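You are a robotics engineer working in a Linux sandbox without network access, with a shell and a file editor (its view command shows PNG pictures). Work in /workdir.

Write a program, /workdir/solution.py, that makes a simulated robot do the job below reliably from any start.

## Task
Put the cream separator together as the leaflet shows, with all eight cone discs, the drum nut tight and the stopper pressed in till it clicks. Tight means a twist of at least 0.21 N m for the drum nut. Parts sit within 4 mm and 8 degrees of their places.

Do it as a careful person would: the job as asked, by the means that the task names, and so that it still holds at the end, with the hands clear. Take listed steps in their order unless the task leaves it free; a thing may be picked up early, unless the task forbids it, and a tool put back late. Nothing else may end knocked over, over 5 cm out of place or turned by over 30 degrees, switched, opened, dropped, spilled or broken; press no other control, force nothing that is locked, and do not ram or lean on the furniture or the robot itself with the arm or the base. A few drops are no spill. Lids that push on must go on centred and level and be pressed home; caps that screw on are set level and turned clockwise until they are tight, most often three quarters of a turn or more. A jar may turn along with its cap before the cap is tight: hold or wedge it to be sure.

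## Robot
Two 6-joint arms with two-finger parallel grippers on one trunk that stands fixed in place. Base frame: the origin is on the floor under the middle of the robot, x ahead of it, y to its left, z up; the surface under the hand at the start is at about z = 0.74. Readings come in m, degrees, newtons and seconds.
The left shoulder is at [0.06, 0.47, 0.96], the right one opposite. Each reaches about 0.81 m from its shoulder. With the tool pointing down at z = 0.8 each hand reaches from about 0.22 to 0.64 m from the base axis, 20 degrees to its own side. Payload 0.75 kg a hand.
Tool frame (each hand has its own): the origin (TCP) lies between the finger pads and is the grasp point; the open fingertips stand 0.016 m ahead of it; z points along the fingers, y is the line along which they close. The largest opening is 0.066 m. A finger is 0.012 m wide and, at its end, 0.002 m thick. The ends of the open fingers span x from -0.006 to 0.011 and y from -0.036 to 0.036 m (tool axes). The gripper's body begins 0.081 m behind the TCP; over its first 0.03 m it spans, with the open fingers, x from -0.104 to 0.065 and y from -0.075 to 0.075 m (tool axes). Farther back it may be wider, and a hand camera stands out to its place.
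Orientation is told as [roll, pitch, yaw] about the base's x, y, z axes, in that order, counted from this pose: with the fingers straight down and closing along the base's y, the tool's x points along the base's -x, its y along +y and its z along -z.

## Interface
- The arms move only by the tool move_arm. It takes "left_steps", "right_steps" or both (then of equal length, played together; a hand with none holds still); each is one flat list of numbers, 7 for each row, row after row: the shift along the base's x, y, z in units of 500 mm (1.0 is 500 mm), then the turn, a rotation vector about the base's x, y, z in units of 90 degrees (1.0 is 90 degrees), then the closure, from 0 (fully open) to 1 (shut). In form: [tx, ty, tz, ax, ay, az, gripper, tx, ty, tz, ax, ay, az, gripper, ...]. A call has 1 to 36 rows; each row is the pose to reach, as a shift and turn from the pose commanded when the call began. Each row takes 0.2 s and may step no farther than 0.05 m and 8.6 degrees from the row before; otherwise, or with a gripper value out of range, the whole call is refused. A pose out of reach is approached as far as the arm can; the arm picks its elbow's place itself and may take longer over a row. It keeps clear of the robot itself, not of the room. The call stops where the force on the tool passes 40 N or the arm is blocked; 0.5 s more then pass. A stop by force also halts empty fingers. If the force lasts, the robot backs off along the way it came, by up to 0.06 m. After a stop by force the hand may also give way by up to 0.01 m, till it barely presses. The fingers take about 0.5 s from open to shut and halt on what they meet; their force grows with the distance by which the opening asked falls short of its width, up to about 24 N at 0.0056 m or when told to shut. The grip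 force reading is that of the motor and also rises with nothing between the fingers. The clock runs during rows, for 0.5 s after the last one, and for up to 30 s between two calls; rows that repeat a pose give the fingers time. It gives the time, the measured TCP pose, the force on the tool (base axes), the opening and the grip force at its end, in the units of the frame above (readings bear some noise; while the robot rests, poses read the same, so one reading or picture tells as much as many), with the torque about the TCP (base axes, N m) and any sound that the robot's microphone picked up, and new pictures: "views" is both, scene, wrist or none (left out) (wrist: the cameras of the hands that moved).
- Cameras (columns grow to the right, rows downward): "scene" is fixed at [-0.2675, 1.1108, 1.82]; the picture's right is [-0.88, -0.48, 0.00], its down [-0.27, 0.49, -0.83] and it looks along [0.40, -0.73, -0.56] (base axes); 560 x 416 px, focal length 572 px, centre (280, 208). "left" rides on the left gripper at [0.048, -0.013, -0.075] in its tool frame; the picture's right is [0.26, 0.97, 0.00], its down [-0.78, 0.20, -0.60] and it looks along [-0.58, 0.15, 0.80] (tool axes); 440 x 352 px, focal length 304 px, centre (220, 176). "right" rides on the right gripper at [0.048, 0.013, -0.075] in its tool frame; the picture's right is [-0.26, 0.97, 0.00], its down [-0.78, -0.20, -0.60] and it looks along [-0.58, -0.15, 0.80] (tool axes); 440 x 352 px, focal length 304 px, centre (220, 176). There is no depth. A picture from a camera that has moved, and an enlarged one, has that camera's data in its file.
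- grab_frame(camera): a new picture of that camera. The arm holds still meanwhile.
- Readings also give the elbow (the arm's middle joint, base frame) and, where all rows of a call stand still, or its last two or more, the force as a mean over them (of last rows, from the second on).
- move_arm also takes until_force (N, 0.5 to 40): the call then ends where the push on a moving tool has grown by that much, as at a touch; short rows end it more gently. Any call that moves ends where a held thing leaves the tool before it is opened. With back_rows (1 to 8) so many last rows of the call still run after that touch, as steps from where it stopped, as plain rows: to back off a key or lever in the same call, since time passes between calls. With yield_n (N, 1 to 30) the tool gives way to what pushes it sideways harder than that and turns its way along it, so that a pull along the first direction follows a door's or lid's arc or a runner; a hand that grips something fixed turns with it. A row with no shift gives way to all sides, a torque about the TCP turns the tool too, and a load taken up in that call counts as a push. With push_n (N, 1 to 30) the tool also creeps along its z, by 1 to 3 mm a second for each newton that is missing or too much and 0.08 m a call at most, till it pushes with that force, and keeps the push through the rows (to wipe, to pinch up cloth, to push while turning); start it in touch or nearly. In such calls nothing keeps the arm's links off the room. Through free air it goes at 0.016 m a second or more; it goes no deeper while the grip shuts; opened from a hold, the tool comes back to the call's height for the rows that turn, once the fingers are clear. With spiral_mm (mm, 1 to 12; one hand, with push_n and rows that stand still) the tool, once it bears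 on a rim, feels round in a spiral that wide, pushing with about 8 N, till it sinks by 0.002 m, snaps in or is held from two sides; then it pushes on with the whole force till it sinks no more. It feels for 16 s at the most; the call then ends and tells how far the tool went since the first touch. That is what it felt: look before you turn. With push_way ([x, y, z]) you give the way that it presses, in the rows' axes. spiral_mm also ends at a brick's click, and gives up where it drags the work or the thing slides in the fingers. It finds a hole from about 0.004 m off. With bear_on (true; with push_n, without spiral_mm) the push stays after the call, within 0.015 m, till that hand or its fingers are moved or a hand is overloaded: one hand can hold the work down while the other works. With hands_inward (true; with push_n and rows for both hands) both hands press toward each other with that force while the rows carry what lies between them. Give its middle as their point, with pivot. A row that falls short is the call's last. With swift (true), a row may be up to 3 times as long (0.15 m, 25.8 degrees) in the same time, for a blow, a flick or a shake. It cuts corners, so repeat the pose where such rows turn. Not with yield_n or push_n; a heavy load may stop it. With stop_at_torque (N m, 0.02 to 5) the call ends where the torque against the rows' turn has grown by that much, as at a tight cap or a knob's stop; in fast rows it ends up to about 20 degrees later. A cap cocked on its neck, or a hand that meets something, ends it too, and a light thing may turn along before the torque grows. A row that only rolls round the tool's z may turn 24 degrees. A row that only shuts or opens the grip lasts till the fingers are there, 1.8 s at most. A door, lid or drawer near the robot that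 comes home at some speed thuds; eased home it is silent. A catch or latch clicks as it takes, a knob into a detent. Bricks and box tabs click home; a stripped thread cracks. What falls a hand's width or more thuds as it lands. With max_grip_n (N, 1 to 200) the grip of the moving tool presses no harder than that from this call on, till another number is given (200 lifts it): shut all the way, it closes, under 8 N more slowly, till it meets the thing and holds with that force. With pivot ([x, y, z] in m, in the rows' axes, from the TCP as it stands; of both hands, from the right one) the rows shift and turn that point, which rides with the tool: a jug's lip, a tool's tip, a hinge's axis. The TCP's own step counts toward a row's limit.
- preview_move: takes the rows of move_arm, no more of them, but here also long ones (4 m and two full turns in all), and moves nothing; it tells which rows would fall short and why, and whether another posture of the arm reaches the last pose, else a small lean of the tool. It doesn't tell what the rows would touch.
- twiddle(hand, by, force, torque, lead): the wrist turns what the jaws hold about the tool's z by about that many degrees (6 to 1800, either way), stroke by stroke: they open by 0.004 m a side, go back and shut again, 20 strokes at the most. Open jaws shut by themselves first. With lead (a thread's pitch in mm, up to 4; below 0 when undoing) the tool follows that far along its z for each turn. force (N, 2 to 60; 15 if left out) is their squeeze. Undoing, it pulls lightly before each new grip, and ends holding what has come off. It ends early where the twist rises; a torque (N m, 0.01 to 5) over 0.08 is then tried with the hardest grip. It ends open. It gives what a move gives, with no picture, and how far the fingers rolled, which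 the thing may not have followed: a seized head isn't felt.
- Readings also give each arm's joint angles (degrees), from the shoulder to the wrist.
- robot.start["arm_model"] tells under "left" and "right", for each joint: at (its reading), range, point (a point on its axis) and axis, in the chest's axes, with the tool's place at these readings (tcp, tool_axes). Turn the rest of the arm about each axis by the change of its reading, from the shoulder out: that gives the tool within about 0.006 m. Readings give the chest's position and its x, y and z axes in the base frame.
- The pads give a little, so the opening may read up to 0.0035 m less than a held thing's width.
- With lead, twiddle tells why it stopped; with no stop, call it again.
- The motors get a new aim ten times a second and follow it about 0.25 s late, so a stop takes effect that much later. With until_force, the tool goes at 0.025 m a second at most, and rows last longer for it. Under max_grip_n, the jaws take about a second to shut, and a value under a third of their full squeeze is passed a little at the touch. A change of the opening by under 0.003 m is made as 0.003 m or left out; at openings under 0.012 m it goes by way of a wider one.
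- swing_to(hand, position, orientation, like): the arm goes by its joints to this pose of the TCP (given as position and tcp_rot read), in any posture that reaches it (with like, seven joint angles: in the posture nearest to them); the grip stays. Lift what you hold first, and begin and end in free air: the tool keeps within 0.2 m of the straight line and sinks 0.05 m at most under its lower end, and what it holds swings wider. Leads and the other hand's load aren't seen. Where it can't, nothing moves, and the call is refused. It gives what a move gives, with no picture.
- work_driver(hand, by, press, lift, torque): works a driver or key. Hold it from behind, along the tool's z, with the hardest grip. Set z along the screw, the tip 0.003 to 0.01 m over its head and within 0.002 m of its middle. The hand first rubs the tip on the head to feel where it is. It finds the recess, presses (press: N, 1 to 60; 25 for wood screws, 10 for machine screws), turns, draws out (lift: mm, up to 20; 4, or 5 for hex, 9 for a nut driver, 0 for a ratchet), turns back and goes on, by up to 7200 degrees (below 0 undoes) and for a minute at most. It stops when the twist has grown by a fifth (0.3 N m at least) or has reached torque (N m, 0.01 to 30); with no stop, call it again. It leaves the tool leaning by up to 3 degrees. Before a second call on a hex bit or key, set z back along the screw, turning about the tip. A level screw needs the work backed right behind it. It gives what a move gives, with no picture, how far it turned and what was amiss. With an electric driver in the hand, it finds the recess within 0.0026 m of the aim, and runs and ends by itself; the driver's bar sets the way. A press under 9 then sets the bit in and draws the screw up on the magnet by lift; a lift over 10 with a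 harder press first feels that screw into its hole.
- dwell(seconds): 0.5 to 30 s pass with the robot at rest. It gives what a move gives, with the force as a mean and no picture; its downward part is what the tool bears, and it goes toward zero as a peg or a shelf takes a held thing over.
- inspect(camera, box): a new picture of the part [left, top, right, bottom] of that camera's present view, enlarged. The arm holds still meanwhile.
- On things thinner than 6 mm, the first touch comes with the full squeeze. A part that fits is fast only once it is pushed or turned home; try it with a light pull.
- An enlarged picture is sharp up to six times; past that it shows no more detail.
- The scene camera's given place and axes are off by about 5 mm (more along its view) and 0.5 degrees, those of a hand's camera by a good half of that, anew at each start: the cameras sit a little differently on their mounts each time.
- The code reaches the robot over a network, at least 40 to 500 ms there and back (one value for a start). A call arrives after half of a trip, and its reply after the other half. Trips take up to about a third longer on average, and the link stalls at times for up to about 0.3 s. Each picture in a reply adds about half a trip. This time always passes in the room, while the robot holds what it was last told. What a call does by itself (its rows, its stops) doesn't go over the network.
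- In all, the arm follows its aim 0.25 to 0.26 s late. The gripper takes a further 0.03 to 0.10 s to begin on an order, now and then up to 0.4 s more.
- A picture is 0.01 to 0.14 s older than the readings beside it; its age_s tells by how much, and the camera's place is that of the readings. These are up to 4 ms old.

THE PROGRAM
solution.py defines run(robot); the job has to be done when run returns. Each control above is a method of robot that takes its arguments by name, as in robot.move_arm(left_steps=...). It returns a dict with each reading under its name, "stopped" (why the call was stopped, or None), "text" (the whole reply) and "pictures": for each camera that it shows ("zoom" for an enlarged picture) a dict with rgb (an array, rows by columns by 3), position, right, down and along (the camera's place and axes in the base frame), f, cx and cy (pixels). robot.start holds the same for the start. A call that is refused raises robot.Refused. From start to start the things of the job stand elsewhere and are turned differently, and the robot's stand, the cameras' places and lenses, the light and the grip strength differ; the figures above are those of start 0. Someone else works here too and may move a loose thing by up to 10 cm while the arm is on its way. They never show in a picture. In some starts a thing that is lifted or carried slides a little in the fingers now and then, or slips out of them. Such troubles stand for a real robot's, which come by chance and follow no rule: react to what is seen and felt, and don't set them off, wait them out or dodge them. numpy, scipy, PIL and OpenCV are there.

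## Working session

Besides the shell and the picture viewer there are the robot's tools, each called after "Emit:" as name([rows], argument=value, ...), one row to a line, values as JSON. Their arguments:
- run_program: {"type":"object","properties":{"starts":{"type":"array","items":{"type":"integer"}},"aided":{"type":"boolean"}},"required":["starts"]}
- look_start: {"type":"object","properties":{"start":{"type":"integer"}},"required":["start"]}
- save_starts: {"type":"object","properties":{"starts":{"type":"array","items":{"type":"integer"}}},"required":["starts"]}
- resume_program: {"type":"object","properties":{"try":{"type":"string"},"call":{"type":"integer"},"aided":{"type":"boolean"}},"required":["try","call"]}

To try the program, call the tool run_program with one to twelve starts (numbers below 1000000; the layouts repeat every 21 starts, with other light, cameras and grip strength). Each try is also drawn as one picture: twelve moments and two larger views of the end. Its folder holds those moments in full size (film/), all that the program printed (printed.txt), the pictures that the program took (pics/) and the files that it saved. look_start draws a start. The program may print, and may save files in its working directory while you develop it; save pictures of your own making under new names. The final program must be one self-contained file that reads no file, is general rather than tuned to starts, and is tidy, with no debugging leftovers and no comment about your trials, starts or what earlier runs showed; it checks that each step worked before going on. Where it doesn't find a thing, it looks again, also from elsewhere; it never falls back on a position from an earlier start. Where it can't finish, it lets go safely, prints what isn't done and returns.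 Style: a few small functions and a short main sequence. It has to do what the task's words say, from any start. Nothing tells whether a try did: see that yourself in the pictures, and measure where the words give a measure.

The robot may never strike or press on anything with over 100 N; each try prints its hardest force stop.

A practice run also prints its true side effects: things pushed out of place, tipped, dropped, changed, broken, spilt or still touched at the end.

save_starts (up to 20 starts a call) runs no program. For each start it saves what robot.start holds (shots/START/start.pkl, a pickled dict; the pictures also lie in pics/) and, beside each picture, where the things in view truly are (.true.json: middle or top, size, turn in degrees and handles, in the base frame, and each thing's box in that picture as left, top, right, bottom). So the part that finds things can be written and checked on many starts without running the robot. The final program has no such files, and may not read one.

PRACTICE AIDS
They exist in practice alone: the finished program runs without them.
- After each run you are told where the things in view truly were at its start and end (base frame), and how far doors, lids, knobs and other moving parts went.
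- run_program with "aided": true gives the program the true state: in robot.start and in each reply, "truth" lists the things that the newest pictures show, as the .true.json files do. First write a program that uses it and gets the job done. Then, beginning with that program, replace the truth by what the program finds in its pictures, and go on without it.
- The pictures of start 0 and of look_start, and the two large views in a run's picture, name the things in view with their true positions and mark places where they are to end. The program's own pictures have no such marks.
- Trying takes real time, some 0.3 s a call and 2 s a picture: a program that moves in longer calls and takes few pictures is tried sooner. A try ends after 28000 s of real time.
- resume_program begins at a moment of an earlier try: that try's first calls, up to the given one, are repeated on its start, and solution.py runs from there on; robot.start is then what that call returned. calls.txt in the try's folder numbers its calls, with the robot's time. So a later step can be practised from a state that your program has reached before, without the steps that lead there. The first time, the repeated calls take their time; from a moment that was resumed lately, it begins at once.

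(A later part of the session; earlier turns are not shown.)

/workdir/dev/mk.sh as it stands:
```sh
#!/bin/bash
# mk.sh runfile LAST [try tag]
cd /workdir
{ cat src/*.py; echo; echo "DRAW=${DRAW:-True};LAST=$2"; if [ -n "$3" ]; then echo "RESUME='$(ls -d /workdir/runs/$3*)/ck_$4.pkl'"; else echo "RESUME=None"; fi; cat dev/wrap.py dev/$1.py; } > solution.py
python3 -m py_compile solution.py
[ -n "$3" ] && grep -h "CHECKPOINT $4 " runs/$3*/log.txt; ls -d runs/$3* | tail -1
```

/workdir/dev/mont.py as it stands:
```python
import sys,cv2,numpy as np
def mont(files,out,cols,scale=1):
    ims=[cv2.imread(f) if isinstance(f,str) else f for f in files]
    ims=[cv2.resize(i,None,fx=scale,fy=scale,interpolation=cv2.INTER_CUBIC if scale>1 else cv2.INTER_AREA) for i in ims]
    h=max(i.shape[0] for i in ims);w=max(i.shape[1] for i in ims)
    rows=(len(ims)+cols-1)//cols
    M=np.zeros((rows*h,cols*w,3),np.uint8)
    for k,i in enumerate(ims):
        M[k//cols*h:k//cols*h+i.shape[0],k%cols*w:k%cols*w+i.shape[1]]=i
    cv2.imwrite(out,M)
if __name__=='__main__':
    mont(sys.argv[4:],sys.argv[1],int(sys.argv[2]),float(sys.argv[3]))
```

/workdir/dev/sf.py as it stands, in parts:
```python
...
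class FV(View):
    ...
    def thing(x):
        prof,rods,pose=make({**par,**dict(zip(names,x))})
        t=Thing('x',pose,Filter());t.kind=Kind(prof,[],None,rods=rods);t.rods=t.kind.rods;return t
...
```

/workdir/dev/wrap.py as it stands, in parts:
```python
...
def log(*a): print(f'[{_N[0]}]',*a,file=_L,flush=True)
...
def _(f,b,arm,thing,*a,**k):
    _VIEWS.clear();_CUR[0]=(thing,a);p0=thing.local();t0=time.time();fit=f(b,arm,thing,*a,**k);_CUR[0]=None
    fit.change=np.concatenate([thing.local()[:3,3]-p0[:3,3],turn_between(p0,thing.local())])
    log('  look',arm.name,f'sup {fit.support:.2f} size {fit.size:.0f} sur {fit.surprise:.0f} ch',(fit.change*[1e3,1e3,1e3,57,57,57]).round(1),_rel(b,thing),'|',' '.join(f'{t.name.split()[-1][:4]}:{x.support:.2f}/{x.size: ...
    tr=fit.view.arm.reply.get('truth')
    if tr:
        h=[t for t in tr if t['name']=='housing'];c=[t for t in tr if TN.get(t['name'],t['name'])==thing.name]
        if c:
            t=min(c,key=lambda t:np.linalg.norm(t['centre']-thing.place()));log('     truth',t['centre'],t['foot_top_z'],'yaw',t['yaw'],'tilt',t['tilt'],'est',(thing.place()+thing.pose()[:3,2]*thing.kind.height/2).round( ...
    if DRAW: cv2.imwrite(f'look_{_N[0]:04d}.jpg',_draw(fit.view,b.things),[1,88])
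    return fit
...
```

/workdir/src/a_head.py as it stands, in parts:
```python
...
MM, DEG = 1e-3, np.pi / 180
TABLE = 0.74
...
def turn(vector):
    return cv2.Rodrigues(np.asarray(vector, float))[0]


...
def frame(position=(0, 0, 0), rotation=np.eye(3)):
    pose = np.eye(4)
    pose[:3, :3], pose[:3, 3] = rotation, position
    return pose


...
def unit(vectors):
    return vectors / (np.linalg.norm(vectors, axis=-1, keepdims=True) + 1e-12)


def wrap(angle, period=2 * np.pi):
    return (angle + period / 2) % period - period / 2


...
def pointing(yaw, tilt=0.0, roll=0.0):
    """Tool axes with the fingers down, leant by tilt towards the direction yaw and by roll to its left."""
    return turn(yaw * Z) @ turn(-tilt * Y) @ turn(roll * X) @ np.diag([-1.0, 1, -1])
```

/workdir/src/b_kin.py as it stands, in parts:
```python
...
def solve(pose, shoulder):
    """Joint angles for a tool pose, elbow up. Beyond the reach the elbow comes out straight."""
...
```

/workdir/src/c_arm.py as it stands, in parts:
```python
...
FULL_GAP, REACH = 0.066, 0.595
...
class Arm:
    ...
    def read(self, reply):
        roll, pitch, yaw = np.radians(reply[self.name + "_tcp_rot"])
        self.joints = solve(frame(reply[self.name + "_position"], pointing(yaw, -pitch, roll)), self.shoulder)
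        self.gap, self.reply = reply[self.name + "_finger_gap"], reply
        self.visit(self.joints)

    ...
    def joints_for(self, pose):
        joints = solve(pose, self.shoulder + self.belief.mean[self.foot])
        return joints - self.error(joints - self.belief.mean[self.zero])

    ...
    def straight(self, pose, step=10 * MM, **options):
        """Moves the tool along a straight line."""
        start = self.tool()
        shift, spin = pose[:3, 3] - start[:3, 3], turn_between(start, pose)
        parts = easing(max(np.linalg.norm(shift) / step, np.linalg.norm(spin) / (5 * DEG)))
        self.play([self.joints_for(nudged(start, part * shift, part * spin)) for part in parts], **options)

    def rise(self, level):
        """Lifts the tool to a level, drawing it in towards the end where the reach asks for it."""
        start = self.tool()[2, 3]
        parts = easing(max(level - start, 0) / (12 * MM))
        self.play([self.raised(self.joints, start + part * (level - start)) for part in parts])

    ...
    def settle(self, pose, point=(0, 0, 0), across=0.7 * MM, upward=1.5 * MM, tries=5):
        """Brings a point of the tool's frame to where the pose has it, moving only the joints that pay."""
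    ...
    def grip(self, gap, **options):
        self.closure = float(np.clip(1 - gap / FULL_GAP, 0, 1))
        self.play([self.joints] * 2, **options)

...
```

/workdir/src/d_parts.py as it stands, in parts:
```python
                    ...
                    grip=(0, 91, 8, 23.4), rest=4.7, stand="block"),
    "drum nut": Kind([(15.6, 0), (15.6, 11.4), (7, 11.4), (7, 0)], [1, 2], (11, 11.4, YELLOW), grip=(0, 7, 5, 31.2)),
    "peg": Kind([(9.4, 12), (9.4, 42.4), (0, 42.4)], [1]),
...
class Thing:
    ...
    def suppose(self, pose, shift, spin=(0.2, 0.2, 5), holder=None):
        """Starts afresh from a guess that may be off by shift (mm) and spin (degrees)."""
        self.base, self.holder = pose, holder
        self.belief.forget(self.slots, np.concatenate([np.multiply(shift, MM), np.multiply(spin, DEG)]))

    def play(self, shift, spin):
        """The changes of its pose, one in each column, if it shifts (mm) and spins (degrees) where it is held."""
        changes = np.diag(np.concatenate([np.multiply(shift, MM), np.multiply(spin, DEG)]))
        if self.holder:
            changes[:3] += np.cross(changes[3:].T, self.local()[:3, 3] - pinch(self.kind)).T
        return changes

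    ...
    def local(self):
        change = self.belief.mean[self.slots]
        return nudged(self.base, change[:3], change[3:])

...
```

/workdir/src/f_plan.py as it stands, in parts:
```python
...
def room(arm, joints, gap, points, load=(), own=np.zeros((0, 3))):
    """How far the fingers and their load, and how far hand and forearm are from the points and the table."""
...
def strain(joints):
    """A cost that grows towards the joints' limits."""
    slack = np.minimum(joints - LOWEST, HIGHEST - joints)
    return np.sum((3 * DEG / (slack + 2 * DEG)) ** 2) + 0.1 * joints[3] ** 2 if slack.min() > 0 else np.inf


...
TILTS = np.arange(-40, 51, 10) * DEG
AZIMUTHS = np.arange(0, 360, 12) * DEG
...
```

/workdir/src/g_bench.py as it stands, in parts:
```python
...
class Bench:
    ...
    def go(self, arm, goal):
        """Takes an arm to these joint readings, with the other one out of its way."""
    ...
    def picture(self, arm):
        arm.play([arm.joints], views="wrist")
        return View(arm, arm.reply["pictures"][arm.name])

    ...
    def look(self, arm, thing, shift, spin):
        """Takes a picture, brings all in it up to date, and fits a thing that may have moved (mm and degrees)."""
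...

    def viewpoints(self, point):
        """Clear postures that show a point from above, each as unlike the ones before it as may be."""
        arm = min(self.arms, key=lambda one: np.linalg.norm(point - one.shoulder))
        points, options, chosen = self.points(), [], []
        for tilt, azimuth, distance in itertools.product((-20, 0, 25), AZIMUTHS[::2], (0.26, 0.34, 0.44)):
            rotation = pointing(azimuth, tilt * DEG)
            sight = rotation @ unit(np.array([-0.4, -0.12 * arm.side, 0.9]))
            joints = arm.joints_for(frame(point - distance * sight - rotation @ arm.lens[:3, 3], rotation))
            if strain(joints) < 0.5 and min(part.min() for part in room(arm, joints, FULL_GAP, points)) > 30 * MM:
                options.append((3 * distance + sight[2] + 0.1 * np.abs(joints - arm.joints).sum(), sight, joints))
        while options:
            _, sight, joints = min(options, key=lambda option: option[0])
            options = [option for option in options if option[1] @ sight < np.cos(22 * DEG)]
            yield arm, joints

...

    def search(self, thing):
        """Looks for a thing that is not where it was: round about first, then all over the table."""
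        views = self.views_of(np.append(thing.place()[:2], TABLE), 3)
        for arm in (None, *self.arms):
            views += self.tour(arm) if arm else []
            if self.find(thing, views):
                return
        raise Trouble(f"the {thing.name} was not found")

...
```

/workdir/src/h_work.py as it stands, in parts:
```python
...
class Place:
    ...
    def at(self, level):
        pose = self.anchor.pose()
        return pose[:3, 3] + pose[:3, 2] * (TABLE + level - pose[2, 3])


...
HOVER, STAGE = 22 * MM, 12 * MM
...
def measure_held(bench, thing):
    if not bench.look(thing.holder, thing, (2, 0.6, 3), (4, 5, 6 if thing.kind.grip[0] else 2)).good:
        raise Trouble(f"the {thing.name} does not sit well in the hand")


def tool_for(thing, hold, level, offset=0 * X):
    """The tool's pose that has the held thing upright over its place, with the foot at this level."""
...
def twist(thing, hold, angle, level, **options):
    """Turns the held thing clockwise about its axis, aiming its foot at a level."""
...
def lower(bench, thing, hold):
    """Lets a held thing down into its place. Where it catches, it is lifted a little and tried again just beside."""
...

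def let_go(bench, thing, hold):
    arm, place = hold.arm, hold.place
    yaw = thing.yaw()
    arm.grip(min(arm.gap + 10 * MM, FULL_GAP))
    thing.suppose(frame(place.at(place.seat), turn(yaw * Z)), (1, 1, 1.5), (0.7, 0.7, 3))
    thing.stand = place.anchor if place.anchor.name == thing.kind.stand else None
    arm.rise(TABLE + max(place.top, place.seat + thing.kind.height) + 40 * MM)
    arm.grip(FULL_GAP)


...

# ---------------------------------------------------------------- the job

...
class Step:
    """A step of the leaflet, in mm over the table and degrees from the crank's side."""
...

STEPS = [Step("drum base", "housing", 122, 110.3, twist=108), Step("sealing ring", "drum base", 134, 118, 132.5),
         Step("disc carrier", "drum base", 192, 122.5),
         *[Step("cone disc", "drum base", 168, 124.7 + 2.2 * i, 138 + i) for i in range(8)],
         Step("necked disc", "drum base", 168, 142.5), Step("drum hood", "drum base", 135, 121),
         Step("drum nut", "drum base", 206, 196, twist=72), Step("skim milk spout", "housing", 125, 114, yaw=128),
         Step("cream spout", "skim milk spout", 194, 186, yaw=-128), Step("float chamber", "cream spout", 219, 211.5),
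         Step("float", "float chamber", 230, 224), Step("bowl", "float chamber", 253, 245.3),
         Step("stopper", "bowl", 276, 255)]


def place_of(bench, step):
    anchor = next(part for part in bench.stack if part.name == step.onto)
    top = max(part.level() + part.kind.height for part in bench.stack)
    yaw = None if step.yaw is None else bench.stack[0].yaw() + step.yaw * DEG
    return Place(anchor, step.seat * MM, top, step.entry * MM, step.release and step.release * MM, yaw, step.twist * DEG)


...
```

```bash
cd /workdir; cat > dev/lg.sh <<'EOF'
#!/bin/bash
# lg.sh try [from-step] : compact log
f=$(ls -d /workdir/runs/$1*)/log.txt
sed -n "/STEP ${2:-[0-9]*} /,\$p" $f | grep -v "settle\|  go \|grip 66" | sed -e 's/ F \[[^]]*\]//' -e 's/  */ /g' -e 's/\[ /[/g' -e 's/ \]/]/g' | cut -c1-${3:-175}
EOF
chmod +x dev/lg.sh; dev/lg.sh 018
```

```text
[91] STEP 1 sealing ring
[91] plan sealing ring [0.33, -0.301, 0.752] right cost 2.1 tilt 20 side 1 az 12 48 to drum base [0.5 -0.2 0.8] 1.0s
[94] look right sup 0.64 size 480 sur 0 ch [0. -0. -1.1 0.1 0.2 0.1] sealing ring rel [-143.9 -50.1 10.8] lean [0.3 -0.2] | hous:0.39/511/3
[94] truth [0.329, -0.301, 0.754] [0.752, 0.756] yaw -83.0 tilt 0 est [0.33, -0.3006, 0.7528]
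[95] straight to z 35.3 err [-0.4 0.9 0.2] gap 20.0 
[96] straight to z 24.3 err [0.4 -0.2 0.9] gap 20.0 
[97] look right sup 0.51 size 412 sur 0 ch [0.6 -0.8 0.5 0.3 0.1 -3.] sealing ring rel [-143.3 -51. 11.3] lean [0.4 -0.4] | hous:0.51/82/1
[97] truth [0.329, -0.301, 0.754] [0.752, 0.756] yaw -83.0 tilt 0 est [0.3306, -0.3014, 0.7533]
[98] grip 0.0 -> 4.1 24.3 moved [-0.3 -0.4 -0.5]
[100] look right sup 0.46 size 256 sur 1 ch [2.6 -1.5 -7.6 10.3 1.5 -1.] sealing ring rel [-149.4 -53.2 27.9] lean [0.8 9.9] | 
[100] truth [0.323, -0.303, 0.77] [0.761, 0.779] yaw -91.0 tilt 11 est [0.3245, -0.3033, 0.7699]
[102] look right sup 0.63 size 244 sur 0 ch [-0.3 -0.4 0.1 2.2 0.5 1.9] sealing ring rel [3. 2.4 223.] lean [0.2 0.6] | hous:0.77/240/1 base:0.56/448/1
[102] truth [0.474, -0.248, 0.965] [0.962, 0.967] yaw -55.0 tilt 1 est [0.4769, -0.248, 0.965]
[103] straight to z 223.1 err [-2.3 3.9 -0.2] gap 4.1 foot 209.3
[105] straight to z 211.0 err [-0.3 -0.2 -0.] gap 4.1 foot 197.9
[106] straight to z 198.9 err [1.3 -1.2 1.] gap 4.1 foot 187.2
[109] straight to z 185.8 err [1.1 -1. 0.5] gap 4.1 foot 173.7
[112] straight to z 172.9 err [0.9 -0.3 0.6] gap 4.1 foot 160.6
[115] straight to z 159.8 err [0.1 1. 0.5] gap 4.1 foot 147.3
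[118] straight to z 150.0 err [-0.9 1.2 1.8] gap 4.1 foot 138.8
[119] look right sup 0.57 size 232 sur 0 ch [-0.4 -0.2 -0.4 1.2 0.2 -1.] sealing ring rel [-0.5 1. 139.2] lean [-0.8 1.3] | hous:0.60/188/1 spou:0.48/91/0 base:0.51/431/11
[119] truth [0.47, -0.249, 0.881] [0.878, 0.885] yaw -54.0 tilt 2 est [0.4734, -0.2494, 0.8812]
[125] straight to z 144.8 err [0.2 -1.1 1.1] gap 4.1 foot 132.6
[126] grip 14.1 -> 11.8 0.0 moved [4.1 -2.7 1.5]
[129] look right sup 0.80 size 88 sur 0 ch [0.1 0.6 -0.3 0.9 -0.6 -0.] sealing ring rel [0.3 0.8 117.7] lean [-0.6 -0.9] | hous:0.78/196/0 base:0.56/381/2
[129] truth [0.473, -0.249, 0.86] [0.858, 0.862] yaw -54.0 tilt 0 est [0.4742, -0.2497, 0.8597]
[129] CHECKPOINT 2 30s
[129] STEP 2 disc carrier
[129] plan disc carrier [0.438, -0.054, 0.74] right cost 0.8 tilt 10 side 1 az 24 24 to drum base [0.5 -0.2 0.8] 0.6s
[132] look right sup 0.44 size 579 sur 0 ch [-1.2 -0.5 0.9 -0.2 0.4 3.] disc carrier rel [-37.5 196. 1.2] lean [0.5 0.1] | 
[132] truth [0.436, -0.054, 0.769] [0.74, 0.798] yaw -20.0 tilt 0 est [0.4367, -0.0543, 0.7702]
[133] straight to z 80.3 err [-2.5 0.7 -0.9] gap 36.0 
[135] straight to z 49.3 err [0.3 0.5 1.7] gap 36.0 
[136] look right sup 0.49 size 604 sur 0 ch [-0.3 0.2 -0. 0.1 0.1 9.] disc carrier rel [-37.8 196.2 1.2] lean [0.6 0.1] | 
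[136] truth [0.436, -0.054, 0.769] [0.74, 0.798] yaw -20.0 tilt 0 est [0.4365, -0.0542, 0.7702]
[138] grip 0.0 -> 20.6 23.8 moved [-0.1 -0.1 -0.4]
[140] look right sup 0.55 size 452 sur 0 ch [-0.1 0.1 0.2 0.8 0. 4.3] disc carrier rel [-37.9 195.5 19.1] lean [1.1 0.5] | 
[140] truth [0.436, -0.054, 0.787] [0.758, 0.816] yaw -20.0 tilt 0 est [0.4366, -0.0547, 0.7881]
[142] look right sup 0.46 size 456 sur 0 ch [0. -0. 0.3 -0. 0.1 0.] disc carrier rel [4.4 6.5 236.1] lean [-0.4 -1.] | 
[142] truth [0.477, -0.244, 1.004] [0.974, 1.034] yaw -19.0 tilt 2 est [0.4782, -0.2444, 1.0051]
[143] straight to z 257.8 err [0.1 -1.6 -0.3] gap 20.6 foot 209.0
[146] straight to z 245.6 err [0.6 -0.7 2.6] gap 20.6 foot 199.7
[149] straight to z 243.5 err [-0.5 1.4 0.2] gap 20.6 foot 195.2
[150] look right sup 0.45 size 456 sur 0 ch [0.1 0. -0.1 0. 0. -0.] disc carrier rel [-0.3 1.8 195.1] lean [-0.2 -0.6] | hous:0.62/124/0
[150] truth [0.472, -0.249, 0.963] [0.933, 0.993] yaw -19.0 tilt 1 est [0.4735, -0.2489, 0.9641]
[157] straight to z 230.1 err [-1.9 -1.1 0.1] gap 20.6 foot 181.8
[160] straight to z 218.2 err [0.4 -0.8 2.1] gap 20.6 foot 171.9
[163] straight to z 206.9 err [0.3 -0.2 2.6] gap 20.6 foot 161.0
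[164] straight to z 197.4 err [-0.1 1. 1.5] gap 20.6 foot 150.5
[167] straight to z 184.3 err [-0.9 0.4 1.9] gap 20.6 foot 137.8
[170] straight to z 173.9 err [0.5 0.8 3.5] gap 20.6 foot 128.9
[172] straight to z 165.9 err [0.7 1.1 1.8] gap 20.5 foot 119.3
[173] grip 30.5 -> 30.5 0.0 moved [-0.5 -0.6 -1.1]
[176] look right sup 0.48 size 343 sur 1 ch [-0.2 0.9 -2. 1. 0. -6.5] disc carrier rel [-0. 1.1 120.5] lean [-0. -1.1] | hous:0.72/319/0 base:0.66/468/2 ring:0.79/160/2
[176] truth [0.474, -0.249, 0.887] [0.858, 0.916] yaw -19.0 tilt 0 est [0.4739, -0.2498, 0.8895]
[176] CHECKPOINT 3 63s
[176] STEP 3 cone disc
[176] plan cone disc [0.251, -0.086, 0.763] right cost 3.0 tilt 20 side 1 az 168 0 to drum base [0.5 -0.2 0.8] 0.7s
[180] look right sup 0.74 size 361 sur 0 ch [-0. 0.1 -0.1 -0.2 0. 0.1] cone disc rel [-223.1 164.4 22.5] lean [0. 0.2] | peg:0.47/62/0
[180] truth [0.25, -0.086, 0.771] [0.762, 0.78] yaw -88.0 tilt 0 est [0.2507, -0.086, 0.7712]
[181] straight to z 61.1 err [-0.2 -0.9 0.4] gap 65.5 
[182] straight to z 33.4 err [1.1 1.8 2.6] gap 65.5 
[184] look right sup 0.66 size 424 sur 0 ch [0.4 -0.1 0.5 0.1 0. 1.2] cone disc rel [-222.8 164.3 23.] lean [0.1 0.1] | peg:0.44/112/1
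[184] truth [0.25, -0.086, 0.771] [0.762, 0.78] yaw -88.0 tilt 0 est [0.2512, -0.0861, 0.7717]
[187] grip 0.0 -> 55.8 24.0 moved [0.4 0.4 -0.2]
[189] look right sup 0.61 size 496 sur 0 ch [0.3 0.2 0. 0.6 -0. 1.7] cone disc rel [-223.1 162.8 61.8] lean [0.3 0.8] | peg:0.04/68/0
[189] truth [0.25, -0.088, 0.81] [0.801, 0.819] yaw -88.0 tilt 1 est [0.2509, -0.0875, 0.8105]
[192] look right sup 0.62 size 496 sur 0 ch [0. -0. 0.3 -0.1 0.1 0.] cone disc rel [-0.5 -0.6 228.8] lean [-0.4 0.1] | hous:0.80/184/0 base:0.76/152/1 ring:0.74/80/0 carr:0.38
[192] truth [0.473, -0.251, 0.976] [0.967, 0.986] yaw 104.0 tilt 1 est [0.4734, -0.2509, 0.9776]
[193] straight to z 220.8 err [-1.1 -0.5 -1.1] gap 55.8 foot 208.4
[195] straight to z 206.2 err [0.3 0.4 1.4] gap 55.8 foot 196.2
[196] straight to z 195.6 err [-0.3 -1.8 0.1] gap 55.8 foot 184.3
[199] straight to z 182.3 err [0.2 -0.4 0.3] gap 55.8 foot 171.3
[200] look right sup 0.54 size 392 sur 0 ch [0.2 0.1 -0.2 1.4 0.4 4.2] cone disc rel [0.4 -0.2 171.2] lean [0.2 -0.3] | hous:0.69/188/1 base:0.63/360/1 ring:0.77/120/2 carr:0.
[200] truth [0.474, -0.25, 0.919] [0.91, 0.928] yaw 104.0 tilt 0 est [0.4742, -0.2506, 0.92]
[201] straight to z 170.5 err [2.8 -0.4 4.1] gap 55.8 foot 163.3
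[204] straight to z 162.7 err [3.5 0.7 11.1] gap 55.8 foot 162.5
[205] straight to z 178.8 err [2.2 1.6 -1.8] gap 55.8 foot 165.7
[206] look right sup 0.49 size 400 sur 0 ch [-0.2 -0. 0. -0.8 3.4 -0.4] cone disc rel [2.6 2. 166.4] lean [3.1 -1.1] | hous:0.72/184/0 base:0.64/365/0 ring:0.84/108/2 carr:0.5
[206] truth [0.476, -0.248, 0.914] [0.903, 0.925] yaw 104.0 tilt 3 est [0.4769, -0.2486, 0.9151]
[212] straight to z 166.9 err [-0.8 1.4 0.3] gap 55.8 foot 155.9
[215] straight to z 153.6 err [1.6 1.2 2.3] gap 55.8 foot 144.6
[218] straight to z 148.3 err [-0.4 -0.1 0.2] gap 55.8 foot 137.2
[219] grip 65.8 -> 65.8 0.1 moved [-0.5 -0.5 -0.8]
[222] look right sup 0.00 size 0 sur 0 ch [0. 0. 0. 0. 0. 0.] cone disc rel [0.2 0.3 124.7] lean [0. 0.] | hous:0.73/186/1 base:0.66/332/1 carr:0.24/104/0
[222] truth [0.332, 0.003, 0.771] [0.762, 0.78] yaw -88.0 tilt 0 est [0.474, -0.25, 0.8734]
[222] CHECKPOINT 4 107s
[222] STEP 4 cone disc
[222] plan cone disc [0.337, -0.083, 0.763] right cost 2.3 tilt 20 side 1 az 132 12 to drum base [0.5 -0.2 0.8] 0.7s
[226] look right sup 0.73 size 374 sur 0 ch [0.1 -0.1 -0. -0.3 0.2 4.1] cone disc rel [-137.1 167.8 22.5] lean [0.1 0.1] | disc:0.46/224/1 disc:0.45/141/0 disc:0.45/283/1
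[226] truth [0.336, -0.083, 0.771] [0.762, 0.78] yaw -88.0 tilt 0 est [0.3367, -0.0826, 0.7712]
[227] straight to z 61.1 err [-1.3 0. 1.1] gap 65.8 
[229] straight to z 33.4 err [-2.3 -0.9 -0.5] gap 65.8 
[232] look right sup 0.65 size 428 sur 0 ch [-0.3 0.1 0. 0.1 -0.1 -4.4] cone disc rel [-137.3 167.9 22.5] lean [-0.1 0.] | peg:0.49/112/1 disc:0.46/245/0 peg:0.39/94/0 peg:0.3
[232] truth [0.336, -0.083, 0.771] [0.762, 0.78] yaw -88.0 tilt 0 est [0.3365, -0.0825, 0.7713]
[235] grip 0.0 -> 56.9 23.6 moved [0.5 -0.6 -0.4]
[237] look right sup 0.52 size 484 sur 0 ch [0.3 0.1 -0.2 -0.8 0.2 0.2] cone disc rel [-138.1 165.9 62.8] lean [0.5 1.] | peg:-0.02/72/0 disc:0.45/222/0 disc:0.45/79/0 disc:0.
[237] truth [0.335, -0.084, 0.812] [0.802, 0.821] yaw -88.0 tilt 1 est [0.3358, -0.0843, 0.8116]
[240] look right sup 0.59 size 484 sur 0 ch [0.1 -0.1 -0.1 0.4 0.1 -0.] cone disc rel [0.3 1.5 227.] lean [0.1 0.2] | hous:0.80/200/1 base:0.85/148/0 ring:0.76/80/0 carr:0.33/
[240] truth [0.473, -0.249, 0.975] [0.966, 0.984] yaw 152.0 tilt 0 est [0.4741, -0.2488, 0.9757]
[241] straight to z 220.0 err [-0.1 -1.3 0.7] gap 56.9 foot 210.3
[244] straight to z 206.4 err [1.6 -0.1 1.8] gap 56.9 foot 197.7
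[247] straight to z 193.1 err [1.4 0.2 3.2] gap 56.9 foot 185.8
[249] straight to z 182.1 err [-0.9 0.5 1.2] gap 56.9 foot 172.8
[250] look right sup 0.56 size 396 sur 0 ch [0.1 -0.1 0. 0.3 0.5 -0.] cone disc rel [-0.8 0.6 172.3] lean [0.5 0.2] | hous:0.68/208/0 base:0.67/374/1 ring:0.74/112/1 disc:0.70
[250] truth [0.472, -0.249, 0.92] [0.911, 0.929] yaw 152.0 tilt 1 est [0.473, -0.2497, 0.921]
[252] straight to z 170.3 err [0.2 1.2 -0.6] gap 56.9 foot 159.2
[254] straight to z 157.1 err [0.3 -0.4 1.2] gap 56.9 foot 147.7
[255] straight to z 148.6 err [-0.3 -1.1 -0.7] gap 56.9 foot 137.3
[259] look right sup 0.00 size 0 sur 0 ch [0. 0. 0. 0. 0. 0.] cone disc rel [0.3 0.3 126.9] lean [0. 0.] | hous:0.79/204/0 base:0.65/384/0 carr:0.35/228/0
[259] truth [0.473, -0.25, 0.875] [0.866, 0.884] yaw 152.0 tilt 0 est [0.474, -0.25, 0.8756]
[259] CHECKPOINT 5 139s
```

```bash
cd /workdir; python3 dev/mont.py /workdir/dev/m.png 3 0.62 runs/018_start0/look_0{119,129,176,200,222,259}.jpg
```

```text
(no output)
```

View /workdir/dev/m.png

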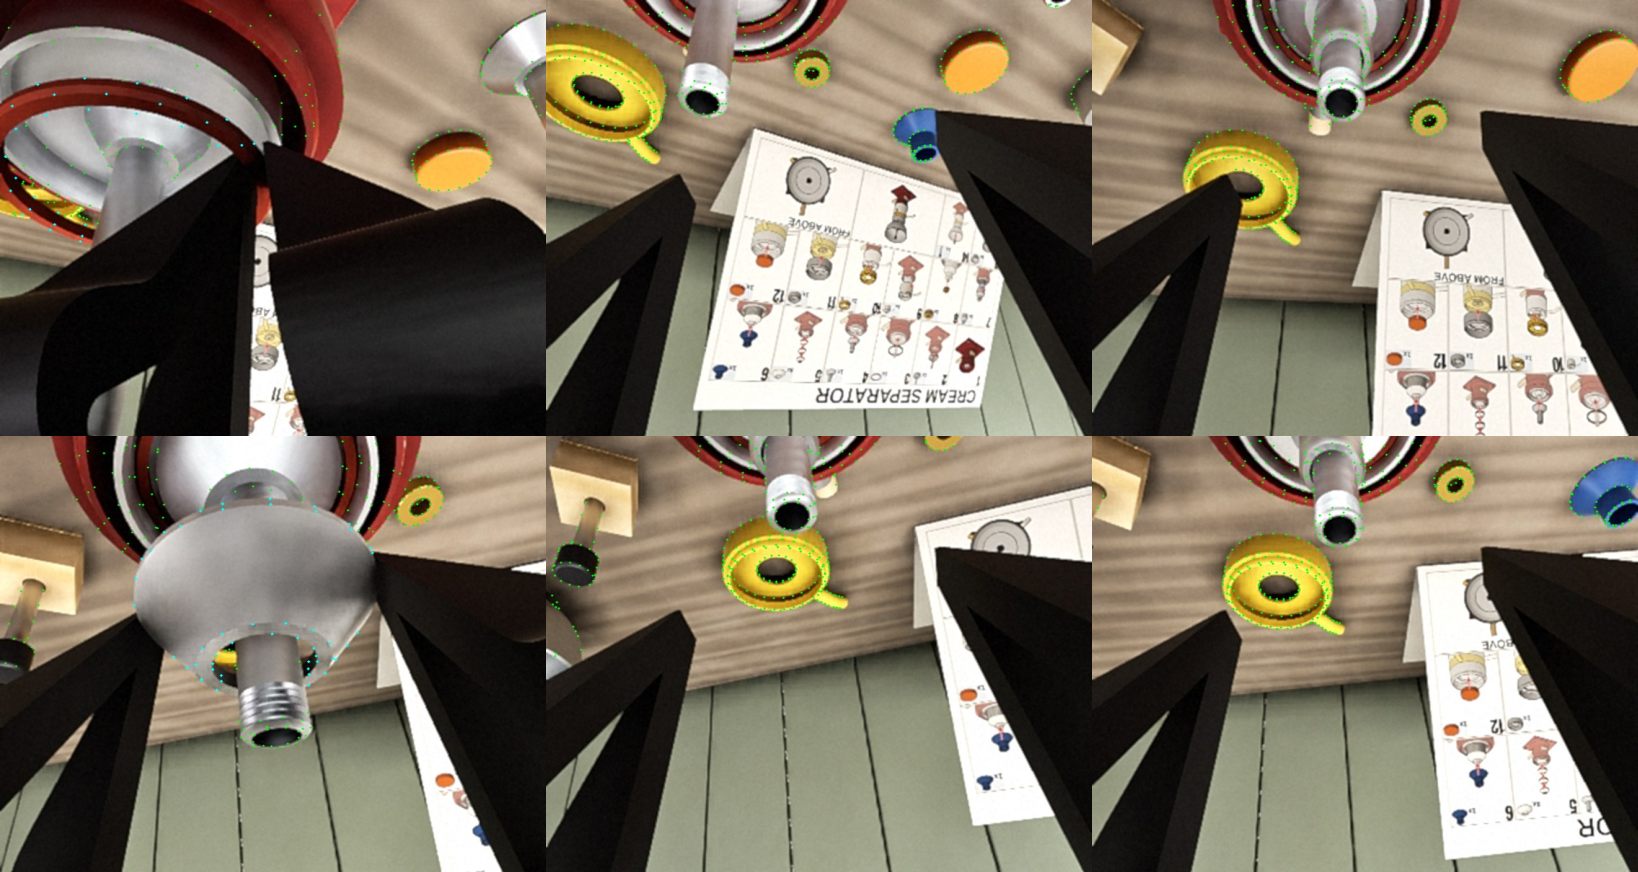

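```bash
cd /workdir; python3 - <<'EOF'
def sub(f,a,b,n=1):
    s=open(f).read(); assert a in s,(f,a); open(f,'w').write(s.replace(a,b,n))
s=open('src/g_bench.py').read()
a=s.index('    def viewpoints(');b=s.index('    def search(')
s=s[:a]+'''    def viewpoints(self, arm, point, distance):
        """Clear postures that show a point from about so far, each unlike the ones before it."""
        points, options = self.points(), []
        for tilt, azimuth, factor in itertools.product(TILTS[2:], AZIMUTHS[::2], (0.8, 1, 1.3, 1.7)):
            rotation = pointing(azimuth, tilt)
            sight = rotation @ unit(np.array([-0.4, -0.08 * arm.side, 0.9]))
            pose = frame(point - factor * distance * sight - rotation @ arm.lens[:3, 3], rotation)
            joints = solve(pose, arm.shoulder) - arm.belief.mean[arm.zero]
            cost = abs(factor - 1) + 3 * (sight[2] + 0.85) ** 2 + 0.3 * np.abs(joints - arm.joints).sum()
            options.append((cost + strain(joints), sight, joints))
        sights = []
        for cost, sight, joints in sorted(options, key=lambda option: option[0]):
            if cost < np.inf and all(sight @ other < np.cos(22 * DEG) for other in sights):
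                if min(part.min() for part in room(arm, joints, FULL_GAP, points)) > 22 * MM:
                    sights.append(sight)
                    yield joints

    def views_of(self, point, count):
        arm, views = min(self.arms, key=lambda one: np.linalg.norm(point - one.shoulder)), []
        for joints in itertools.islice(self.viewpoints(arm, point, 0.3), count):
            arm.grip(FULL_GAP)
            self.go(arm, joints)
            views.append(self.picture(arm))
        return views

'''+s[b:]
open('src/g_bench.py','w').write(s)
s=open('src/h_work.py').read()
a=s.index('def let_go(');b=s.index('# ---------------------------------------------------------------- the job')
s=s[:a]+'''def tighten(bench, thing, hold):
    """Screws the nut down stroke by stroke till the twist rises."""
    arm, place, start = hold.arm, hold.place, hold.putting
    for _ in range(30):
        level = max(thing.level() - 3 * MM, place.seat - 2 * MM)
        twist(thing, hold, place.twist, level, stop_at_torque=0.3)
        if arm.reply["stopped"]:
            return
        level = thing.level()
        arm.straight(tool_for(thing, hold, level + 0.5 * MM))
        arm.grip(arm.gap + 11 * MM)
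        twist(thing, hold, hold.putting - start, level)
        arm.settle(tool_for(thing, hold, level), thing.local()[:3, 3], upward=0.8 * MM)
        arm.grip(0)
        bench.look(arm, thing, (1, 0.5, 2), (1, 1, 1))


def press(thing, hold):
    """Pushes the stopper down, harder each time, till it clicks."""
    arm = hold.arm
    for force in (10, 16, 22, 30):
        arm.play([arm.joints] * 8, touching=True, push_n=force, push_way=[0, 0, -1])
        log('pressed', force, thing.level(), arm.reply['text'])
        if "click" in arm.reply["text"]:
            return


def let_go(bench, thing, hold):
    arm, place = hold.arm, hold.place
    yaw = thing.yaw()
    arm.grip(min(arm.gap + 10 * MM, FULL_GAP))
    thing.suppose(frame(place.at(place.seat), turn(yaw * Z)), (0.5, 0.5, 0.5), (0.3, 0.3, 2))
    thing.stand = place.anchor if place.anchor.name == thing.kind.stand else None
    arm.rise(TABLE + max(place.top, place.seat + thing.kind.height) + 35 * MM)
    arm.closure = 0


def inspect(bench, arm, thing):
    for joints in itertools.islice(bench.viewpoints(arm, thing.place() + 0.7 * thing.kind.height * Z, 0.2), 3):
        bench.go(arm, joints)
        if bench.look(arm, thing, (1.5, 1.5, 4), (3, 3, 3)).good:
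            return True
    return False


def put(bench, thing, hold):
    bench.go(hold.arm, hold.arm.joints_for(tool_for(thing, hold, hold.place.top + HOVER)))
    measure_held(bench, thing)
    lower(bench, thing, hold)
    if thing.name == "drum nut":
        tighten(bench, thing, hold)
    if thing.name == "stopper":
        press(thing, hold)
    let_go(bench, thing, hold)
    inspect(bench, hold.arm, thing)


'''+s[b:]
a=s.index('STEPS = [');b=s.index('def place_of')
s=s[:a]+'''STEPS = [Step("drum base", "housing", 122, 110.3, twist=108), Step("sealing ring", "drum base", 134, 118, 132.5),
         Step("disc carrier", "drum base", 192, 118),
         *[Step("cone disc", "drum base", 163, 122 + 4 * i, max(138, 128 + 4 * i)) for i in range(8)],
         Step("necked disc", "drum base", 163, 154), Step("drum hood", "drum base", 135, 122),
         Step("drum nut", "drum base", 206, 197, 201, twist=72), Step("skim milk spout", "housing", 125, 114, yaw=128),
         Step("cream spout", "skim milk spout", 194, 186, yaw=-128), Step("float chamber", "cream spout", 219, 211.5),
         Step("float", "float chamber", 230, 224), Step("bowl", "float chamber", 253, 245.3),
         Step("stopper", "bowl", 276, 255, 268)]


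'''+s[b:]
open('src/h_work.py','w').write(s)
sub('src/d_parts.py','grip=(0, 7, 5, 31.2)','grip=(0, 8, 4.5, 31.2)')
sub('dev/wrap.py','''            t=min(c,key=lambda t:np.linalg.norm(t['centre']-thing.place()));''','''            t=min(c,key=lambda t:np.linalg.norm(t['centre']-thing.place()-thing.kind.height/2*Z));''')
sub('dev/wrap.py','''            t=min(c,key''','''            t=min(c,key''')
EOF
DRAW=True dev/mk.sh r1 14 018 5
```

```text
[259] CHECKPOINT 5 139s
runs/018_start0
```

Emit:
resume_program(try="018_start0", call=259, aided=true)

```text
start 0: the program crashed; ended at 997 s after 277 calls; force stops 0; side effects: none; picture: runs/019_start0/film.png
truly, at the start (base frame, m): drum base middle [0.257, -0.197, 0.787], turned -101.0 degrees; sealing ring middle [0.329, -0.301, 0.754], turned -83.0 degrees; disc carrier middle [0.436, -0.054, 0.769], turned -20.0 degrees; cone disc middle [0.239, 0.172, 0.771], turned -88.0 degrees; cone disc middle [0.243, 0.086, 0.771], turned -88.0 degrees; cone disc middle [0.246, 0.0, 0.771], turned -88.0 degrees; cone disc middle [0.25, -0.086, 0.771], turned -88.0 degrees; cone disc middle [0.325, 0.175, 0.771], turned -88.0 degrees; cone disc middle [0.329, 0.089, 0.771], turned -88.0 degrees; cone disc middle [0.332, 0.003, 0.771], turned -88.0 degrees; cone disc middle [0.336, -0.083, 0.771], turned -88.0 degrees; necked top disc middle [0.615, -0.008, 0.759], turned -7.0 degrees; drum hood middle [0.486, 0.125, 0.777], turned -179.0 degrees; skim milk spout middle [0.352, -0.483, 0.779], turned 139.0 degrees; cream spout middle [0.707, -0.306, 0.756], turned 31.0 degrees; float chamber middle [0.38, -0.819, 0.76], turned -28.0 degrees
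truly, at the end (base frame, m): drum base middle [0.473, -0.25, 0.897], turned -90.0 degrees; disc carrier middle [0.473, -0.25, 0.887], turned -19.0 degrees; cone disc middle [0.339, 0.004, 0.774], turned 8.0 degrees; cone disc middle [0.473, -0.25, 0.879], turned 104.0 degrees; cone disc middle [0.473, -0.25, 0.871], turned 104.0 degrees; cone disc middle [0.325, 0.175, 0.771], turned -88.0 degrees; cone disc middle [0.474, -0.25, 0.891], turned -112.0 degrees; cone disc middle [0.473, -0.25, 0.875], turned 153.0 degrees; drum hood middle [0.486, 0.125, 0.777], turned -179.0 degrees; skim milk spout middle [0.352, -0.483, 0.779], turned 139.0 degrees; cream spout middle [0.707, -0.306, 0.756], turned 31.0 degrees; float chamber middle [0.38, -0.819, 0.76], turned -28.0 degrees; milk float middle [0.524, -0.024, 0.749], turned 107.0 degrees; milk tank middle [0.645, -0.622, 0.785], turned 45.0 degrees; drum nut middle [0.591, -0.152, 0.746], turned 88.0 degrees; tank stopper middle [0.554, -0.42, 0.795], turned -126.0 degrees
truly, parts that move: cream separator crank turns from 0 (shut) to 360 (open) degrees: 0 at the start, 0 to 0 on the way, 0 at the end
Traceback (most recent call last):
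  File "solution.py", line 1463, in run
    assemble(bench,STEPS[i])
    ~~~~~~~~^^^^^^^^^^^^^^^^
  File "solution.py", line 1333, in assemble
    hold = plan(bench, thing, place)
  File "solution.py", line 1400, in <lambda>
    g=lambda *a,**k: w(f,*a,**k)
                     ~^^^^^^^^^^
  File "solution.py", line 1443, in _
    t=time.time();h=f(*a,**k);log(' plan',a[1].name,a[1].place().round(3).tolist(),h.arm.name,f'cost {h.cost:.1f} tilt {h.tilt/DEG:.0f} side {h.side} az {h.taking/DEG:.0f} {h.putting/DEG:.0f} to {h.place.anchor.name} {h.place.anchor.place().round(2)} {time.time()-t:.1f}s');return h
                    ~^^^^^^^^
  File "solution.py", line 1142, in plan
    raise Trouble(f"there is no way to take hold of the {thing.name}")
<run_path>.Trouble: there is no way to take hold of the cone disc
```

```bash
cd /workdir; dev/lg.sh 019 | grep -v "straight" | cut -c1-150 | tail -75
```

```text
[325] CHECKPOINT 6 152s
[325] STEP 6 cone disc
[325] plan cone disc [0.333, 0.003, 0.762] right cost 2.1 tilt 10 side 1 az 96 48 to drum base [0.5 -0.2 0.8] 0.7s
[328] look right sup 0.66 size 456 sur 0 ch [-0.3 0.1 0.2 -0.3 0.1 4.4] cone disc rel [-141. 253.3 22.7] lean [0. 0.2] | disc:0.47/146/0 disc:0.49/326
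[328] truth [0.332, 0.003, 0.771] [0.762, 0.78] yaw -88.0 tilt 0 est [0.3328, 0.0031, 0.7714]
[332] look right sup 0.69 size 436 sur 0 ch [0. 0.3 -0.1 -0.1 0. -2.] cone disc rel [-141. 253.6 22.5] lean [0.1 0.4] | peg:0.23/98/2
[332] truth [0.332, 0.003, 0.771] [0.762, 0.78] yaw -88.0 tilt 0 est [0.3329, 0.0034, 0.7713]
[336] grip 0.0 -> 56.2 24.1 moved [1.4 1.1 1.2]
[338] look right sup 0.55 size 488 sur 0 ch [-1.3 -0. -1.3 0.5 -0.2 -2.2] cone disc rel [-139.2 253.6 63.6] lean [-0.6 0.4] | 
[338] truth [0.334, 0.004, 0.812] [0.803, 0.821] yaw -87.0 tilt 1 est [0.3346, 0.0034, 0.8123]
[340] look right sup 0.54 size 488 sur 0 ch [-0. 0. 0.1 -0.1 -0.1 0.] cone disc rel [1.9 5.4 232.2] lean [-0.7 0.1] | hous:0.77/194/3 base:0.75/124/0 
[340] truth [0.474, -0.245, 0.98] [0.97, 0.989] yaw -135.0 tilt 1 est [0.4756, -0.2448, 0.981]
[354] look right sup 0.61 size 400 sur 0 ch [0.1 -0. -0. -0. 0.2 -0.] cone disc rel [0.9 -0.5 165.2] lean [-0.1 0.2] | hous:0.69/212/0 base:0.66/407/1
[354] truth [0.474, -0.251, 0.913] [0.903, 0.922] yaw -135.0 tilt 0 est [0.4747, -0.2507, 0.9139]
[365] look right sup 0.65 size 376 sur 0 ch [0.8 -0.7 1.9 0.2 -0.5 0.] cone disc rel [1.1 -0.4 135.9] lean [-0.5 -0.2] | hous:0.66/888/0 base:0.60/743
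[365] truth [0.474, -0.251, 0.883] [0.874, 0.892] yaw -136.0 tilt 0 est [0.4748, -0.2507, 0.8846]
[365] CHECKPOINT 7 181s
[365] STEP 7 cone disc
[365] plan cone disc [0.244, 0.085, 0.763] right cost 2.5 tilt 20 side 1 az 144 24 to drum base [0.5 -0.2 0.8] 0.7s
[368] look right sup 0.75 size 398 sur 0 ch [-0.4 0.8 -0.2 -0.2 -0.1 -5.8] cone disc rel [-230.3 335.9 22.5] lean [-0.1 0.2] | 
[368] truth [0.243, 0.086, 0.771] [0.762, 0.78] yaw -88.0 tilt 0 est [0.2435, 0.0857, 0.7712]
[372] look right sup 0.74 size 420 sur 0 ch [-0. -0.2 0. 0.1 0. 0.3] cone disc rel [-230.3 335.7 22.5] lean [-0.1 0.1] | peg:0.37/112/0
[372] truth [0.243, 0.086, 0.771] [0.762, 0.78] yaw -88.0 tilt 0 est [0.2435, 0.0855, 0.7712]
[378] grip 0.0 -> 55.7 23.4 moved [-1.5 0.2 -0.]
[380] look right sup 0.61 size 496 sur 0 ch [-1.4 -0.1 0. 2.2 -0.4 3.4] cone disc rel [-229.3 339.5 63.1] lean [-0.3 -0.7] | disc:0.49/121/0 peg:-0.01
[380] truth [0.244, 0.089, 0.812] [0.802, 0.821] yaw -87.0 tilt 1 est [0.2444, 0.0892, 0.8118]
[383] look right sup 0.56 size 492 sur 0 ch [0.1 -0. -0. 0. 0.3 -0.] cone disc rel [0.3 -0.5 228.2] lean [0.5 0.2] | hous:0.85/160/0 base:0.79/140/0 c
[383] truth [0.473, -0.251, 0.976] [0.967, 0.985] yaw 153.0 tilt 0 est [0.4742, -0.2507, 0.977]
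[394] look right sup 0.51 size 408 sur 0 ch [-0. 0. 0.1 -0.1 0.1 0.] cone disc rel [2.6 0.7 167.5] lean [-0.1 -0.2] | hous:0.75/188/0 base:0.69/357/1 
[394] truth [0.476, -0.249, 0.915] [0.906, 0.925] yaw 153.0 tilt 1 est [0.4763, -0.2495, 0.9163]
[406] look right sup 0.53 size 404 sur 0 ch [0.1 -0.2 -0.1 0.6 3.8 -0.3] cone disc rel [0.8 1.9 167.6] lean [3.3 2.] | hous:0.76/184/0 base:0.65/356/0
[406] truth [0.474, -0.248, 0.916] [0.905, 0.927] yaw 152.0 tilt 3 est [0.4751, -0.248, 0.9163]
[410] grip 65.7 -> 65.8 0.0 moved [-0. -0.1 -0.2]
[413] look right sup 0.57 size 377 sur 0 ch [-0.1 -1. 1.6 -0.2 0.1 -0.] cone disc rel [0.2 -0.8 139.6] lean [0.1 0.2] | hous:0.66/772/0 base:0.61/693/
[413] truth [0.473, -0.251, 0.887] [0.878, 0.896] yaw 153.0 tilt 0 est [0.474, -0.251, 0.8884]
[413] CHECKPOINT 8 220s
[413] STEP 8 cone disc
[413] plan cone disc [0.329, 0.089, 0.763] right cost 1.7 tilt 20 side 1 az 48 24 to drum base [0.5 -0.2 0.8] 0.6s
[416] look right sup 0.75 size 415 sur 0 ch [-0.4 0.2 0.1 -0.2 0.1 -0.6] cone disc rel [-145. 339.3 22.6] lean [0. 0.1] | 
[416] truth [0.329, 0.089, 0.771] [0.762, 0.78] yaw -88.0 tilt 0 est [0.3288, 0.0892, 0.7714]
[420] look right sup 0.70 size 436 sur 0 ch [-0. -0.2 -0. -0. 0. 0.1] cone disc rel [-145. 339.2 22.6] lean [0.1 0.1] | peg:0.48/112/0
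[420] truth [0.329, 0.089, 0.771] [0.762, 0.78] yaw -88.0 tilt 0 est [0.3288, 0.089, 0.7713]
[421] grip 0.0 -> 56.8 23.7 moved [-0. 0.8 -0.2]
[423] look right sup 0.69 size 488 sur 0 ch [-0.5 0.1 0.3 -0.3 -0.1 0.1] cone disc rel [-145.5 338.5 59.5] lean [0.4 0.6] | 
[423] truth [0.328, 0.089, 0.808] [0.799, 0.818] yaw -87.0 tilt 1 est [0.3283, 0.0884, 0.8083]
[425] look right sup 0.56 size 488 sur 0 ch [0. -0.1 -0. 0.3 -0. -0.] cone disc rel [0.6 5.3 236.9] lean [-0.6 -0.4] | hous:0.78/211/1 base:0.72/168/1
[425] truth [0.473, -0.245, 0.985] [0.975, 0.994] yaw -112.0 tilt 1 est [0.4743, -0.2449, 0.9856]
[435] look right sup 0.54 size 400 sur 0 ch [0. 0.1 0.1 -0.3 0.2 0.] cone disc rel [0.6 -0.8 165.6] lean [-0.1 -0.1] | hous:0.77/192/0 base:0.67/382/2
[435] truth [0.473, -0.251, 0.913] [0.904, 0.923] yaw -112.0 tilt 0 est [0.4744, -0.251, 0.9143]
[446] look right sup 0.58 size 385 sur 0 ch [0.8 -0. 1.2 0.2 -0.6 0.] cone disc rel [1.1 0.2 143.2] lean [-0.6 -0.2] | hous:0.62/797/0 base:0.62/659/1
[446] truth [0.474, -0.25, 0.891] [0.882, 0.9] yaw -112.0 tilt 0 est [0.4748, -0.25, 0.8919]
[446] CHECKPOINT 9 246s
[446] STEP 9 cone disc
[446] plan cone disc [0.24, 0.171, 0.762] left cost 5.1 tilt 10 side 1 az 180 276 to peg [0.3 0. 0.7] 1.7s
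[451] look left sup 0.69 size 448 sur 0 ch [0.6 0.2 0.2 0. -0.4 0.] cone disc rel [-233.2 421.2 22.7] lean [-0.3 -0.1] | peg:0.31/223/1
[451] truth [0.239, 0.172, 0.771] [0.762, 0.78] yaw -88.0 tilt 0 est [0.2405, 0.1711, 0.7714]
[455] look left sup 0.66 size 451 sur 0 ch [-0.6 0.3 -0.7 0.2 -0.1 0.1] cone disc rel [-233.8 421.5 22.] lean [-0.4 -0.3] | 
[455] truth [0.239, 0.172, 0.771] [0.762, 0.78] yaw -88.0 tilt 0 est [0.2399, 0.1713, 0.7707]
[457] grip 0.0 -> 56.9 24.3 moved [-0.1 0.1 -0.2]
[459] look left sup 0.65 size 480 sur 0 ch [0. -0. -0.3 -1. -0.3 0.] cone disc rel [-231.9 420.7 64.7] lean [-0.3 0.6] | peg:0.30/176/1
[459] truth [0.241, 0.171, 0.813] [0.804, 0.823] yaw -87.0 tilt 0 est [0.2418, 0.1706, 0.8134]
[461] look left sup 0.64 size 479 sur 0 ch [-0.1 -0. 0.3 0.7 -0.2 2.2] cone disc rel [-140. 257. 53.8] lean [-0.6 -2.4] | hous:0.43/253/1 peg:0.42/195
[461] truth [0.333, 0.006, 0.802] [0.791, 0.813] yaw 8.0 tilt 3 est [0.3336, 0.0065, 0.8025]
[469] look left sup 0.67 size 480 sur 0 ch [0. 0. -0. 0.3 0.1 2.2] cone disc rel [-131.4 252.2 49.8] lean [-2.5 -0.1] | hous:0.42/267/0 peg:0.41/190/1
[469] truth [0.342, 0.002, 0.798] [0.788, 0.808] yaw 7.0 tilt 2 est [0.342, 0.002, 0.7985]
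[487] look left sup 0.34 size 419 sur 1 ch [6.4 -1.3 -5.5 1.4 1. -0.6] cone disc rel [-134.5 252.5 16.5] lean [1. -1.4] | hous:0.54/260/1 peg:0.41/65/
[487] truth [0.339, 0.004, 0.774] [0.75, 0.799] yaw 8.0 tilt 36 est [0.3395, 0.0022, 0.7653]
[489] look left sup 0.28 size 397 sur 2 ch [1.8 -0.7 -0.5 0.1 9.3 -0.9] cone disc rel [-132.6 251.8 16.] lean [10.3 -1.6] | hous:0.55/730/2 peg:0.12/8
[489] truth [0.339, 0.004, 0.774] [0.75, 0.799] yaw 8.0 tilt 36 est [0.3427, 0.0014, 0.7646]
[491] look left sup 0.34 size 419 sur 1 ch [-5.4 1.1 2. 0.3 -6.6 -0.4] cone disc rel [-138. 252.9 18.] lean [3.7 -1.9] | peg:0.49/127/1 peg:0.43/111/1
[491] truth [0.339, 0.004, 0.774] [0.75, 0.799] yaw 8.0 tilt 36 est [0.3364, 0.0025, 0.7668]
[491] plan cone disc [0.336, 0.003, 0.758] right cost 1.4 tilt 0 side 1 az 96 48 to drum base [0.5 -0.2 0.8] 0.6s
[496] look right sup 0.25 size 408 sur 0 ch [3.5 4.2 -1.6 1. -0.7 2.] cone disc rel [-134.5 257.1 16.4] lean [3. -2.8] | peg:0.07/137/0 peg:0.50/52/9 
[496] truth [0.339, 0.004, 0.774] [0.75, 0.799] yaw 8.0 tilt 36 est [0.3398, 0.0065, 0.7651]
[496] TROUBLE the cone disc is not where it was
```

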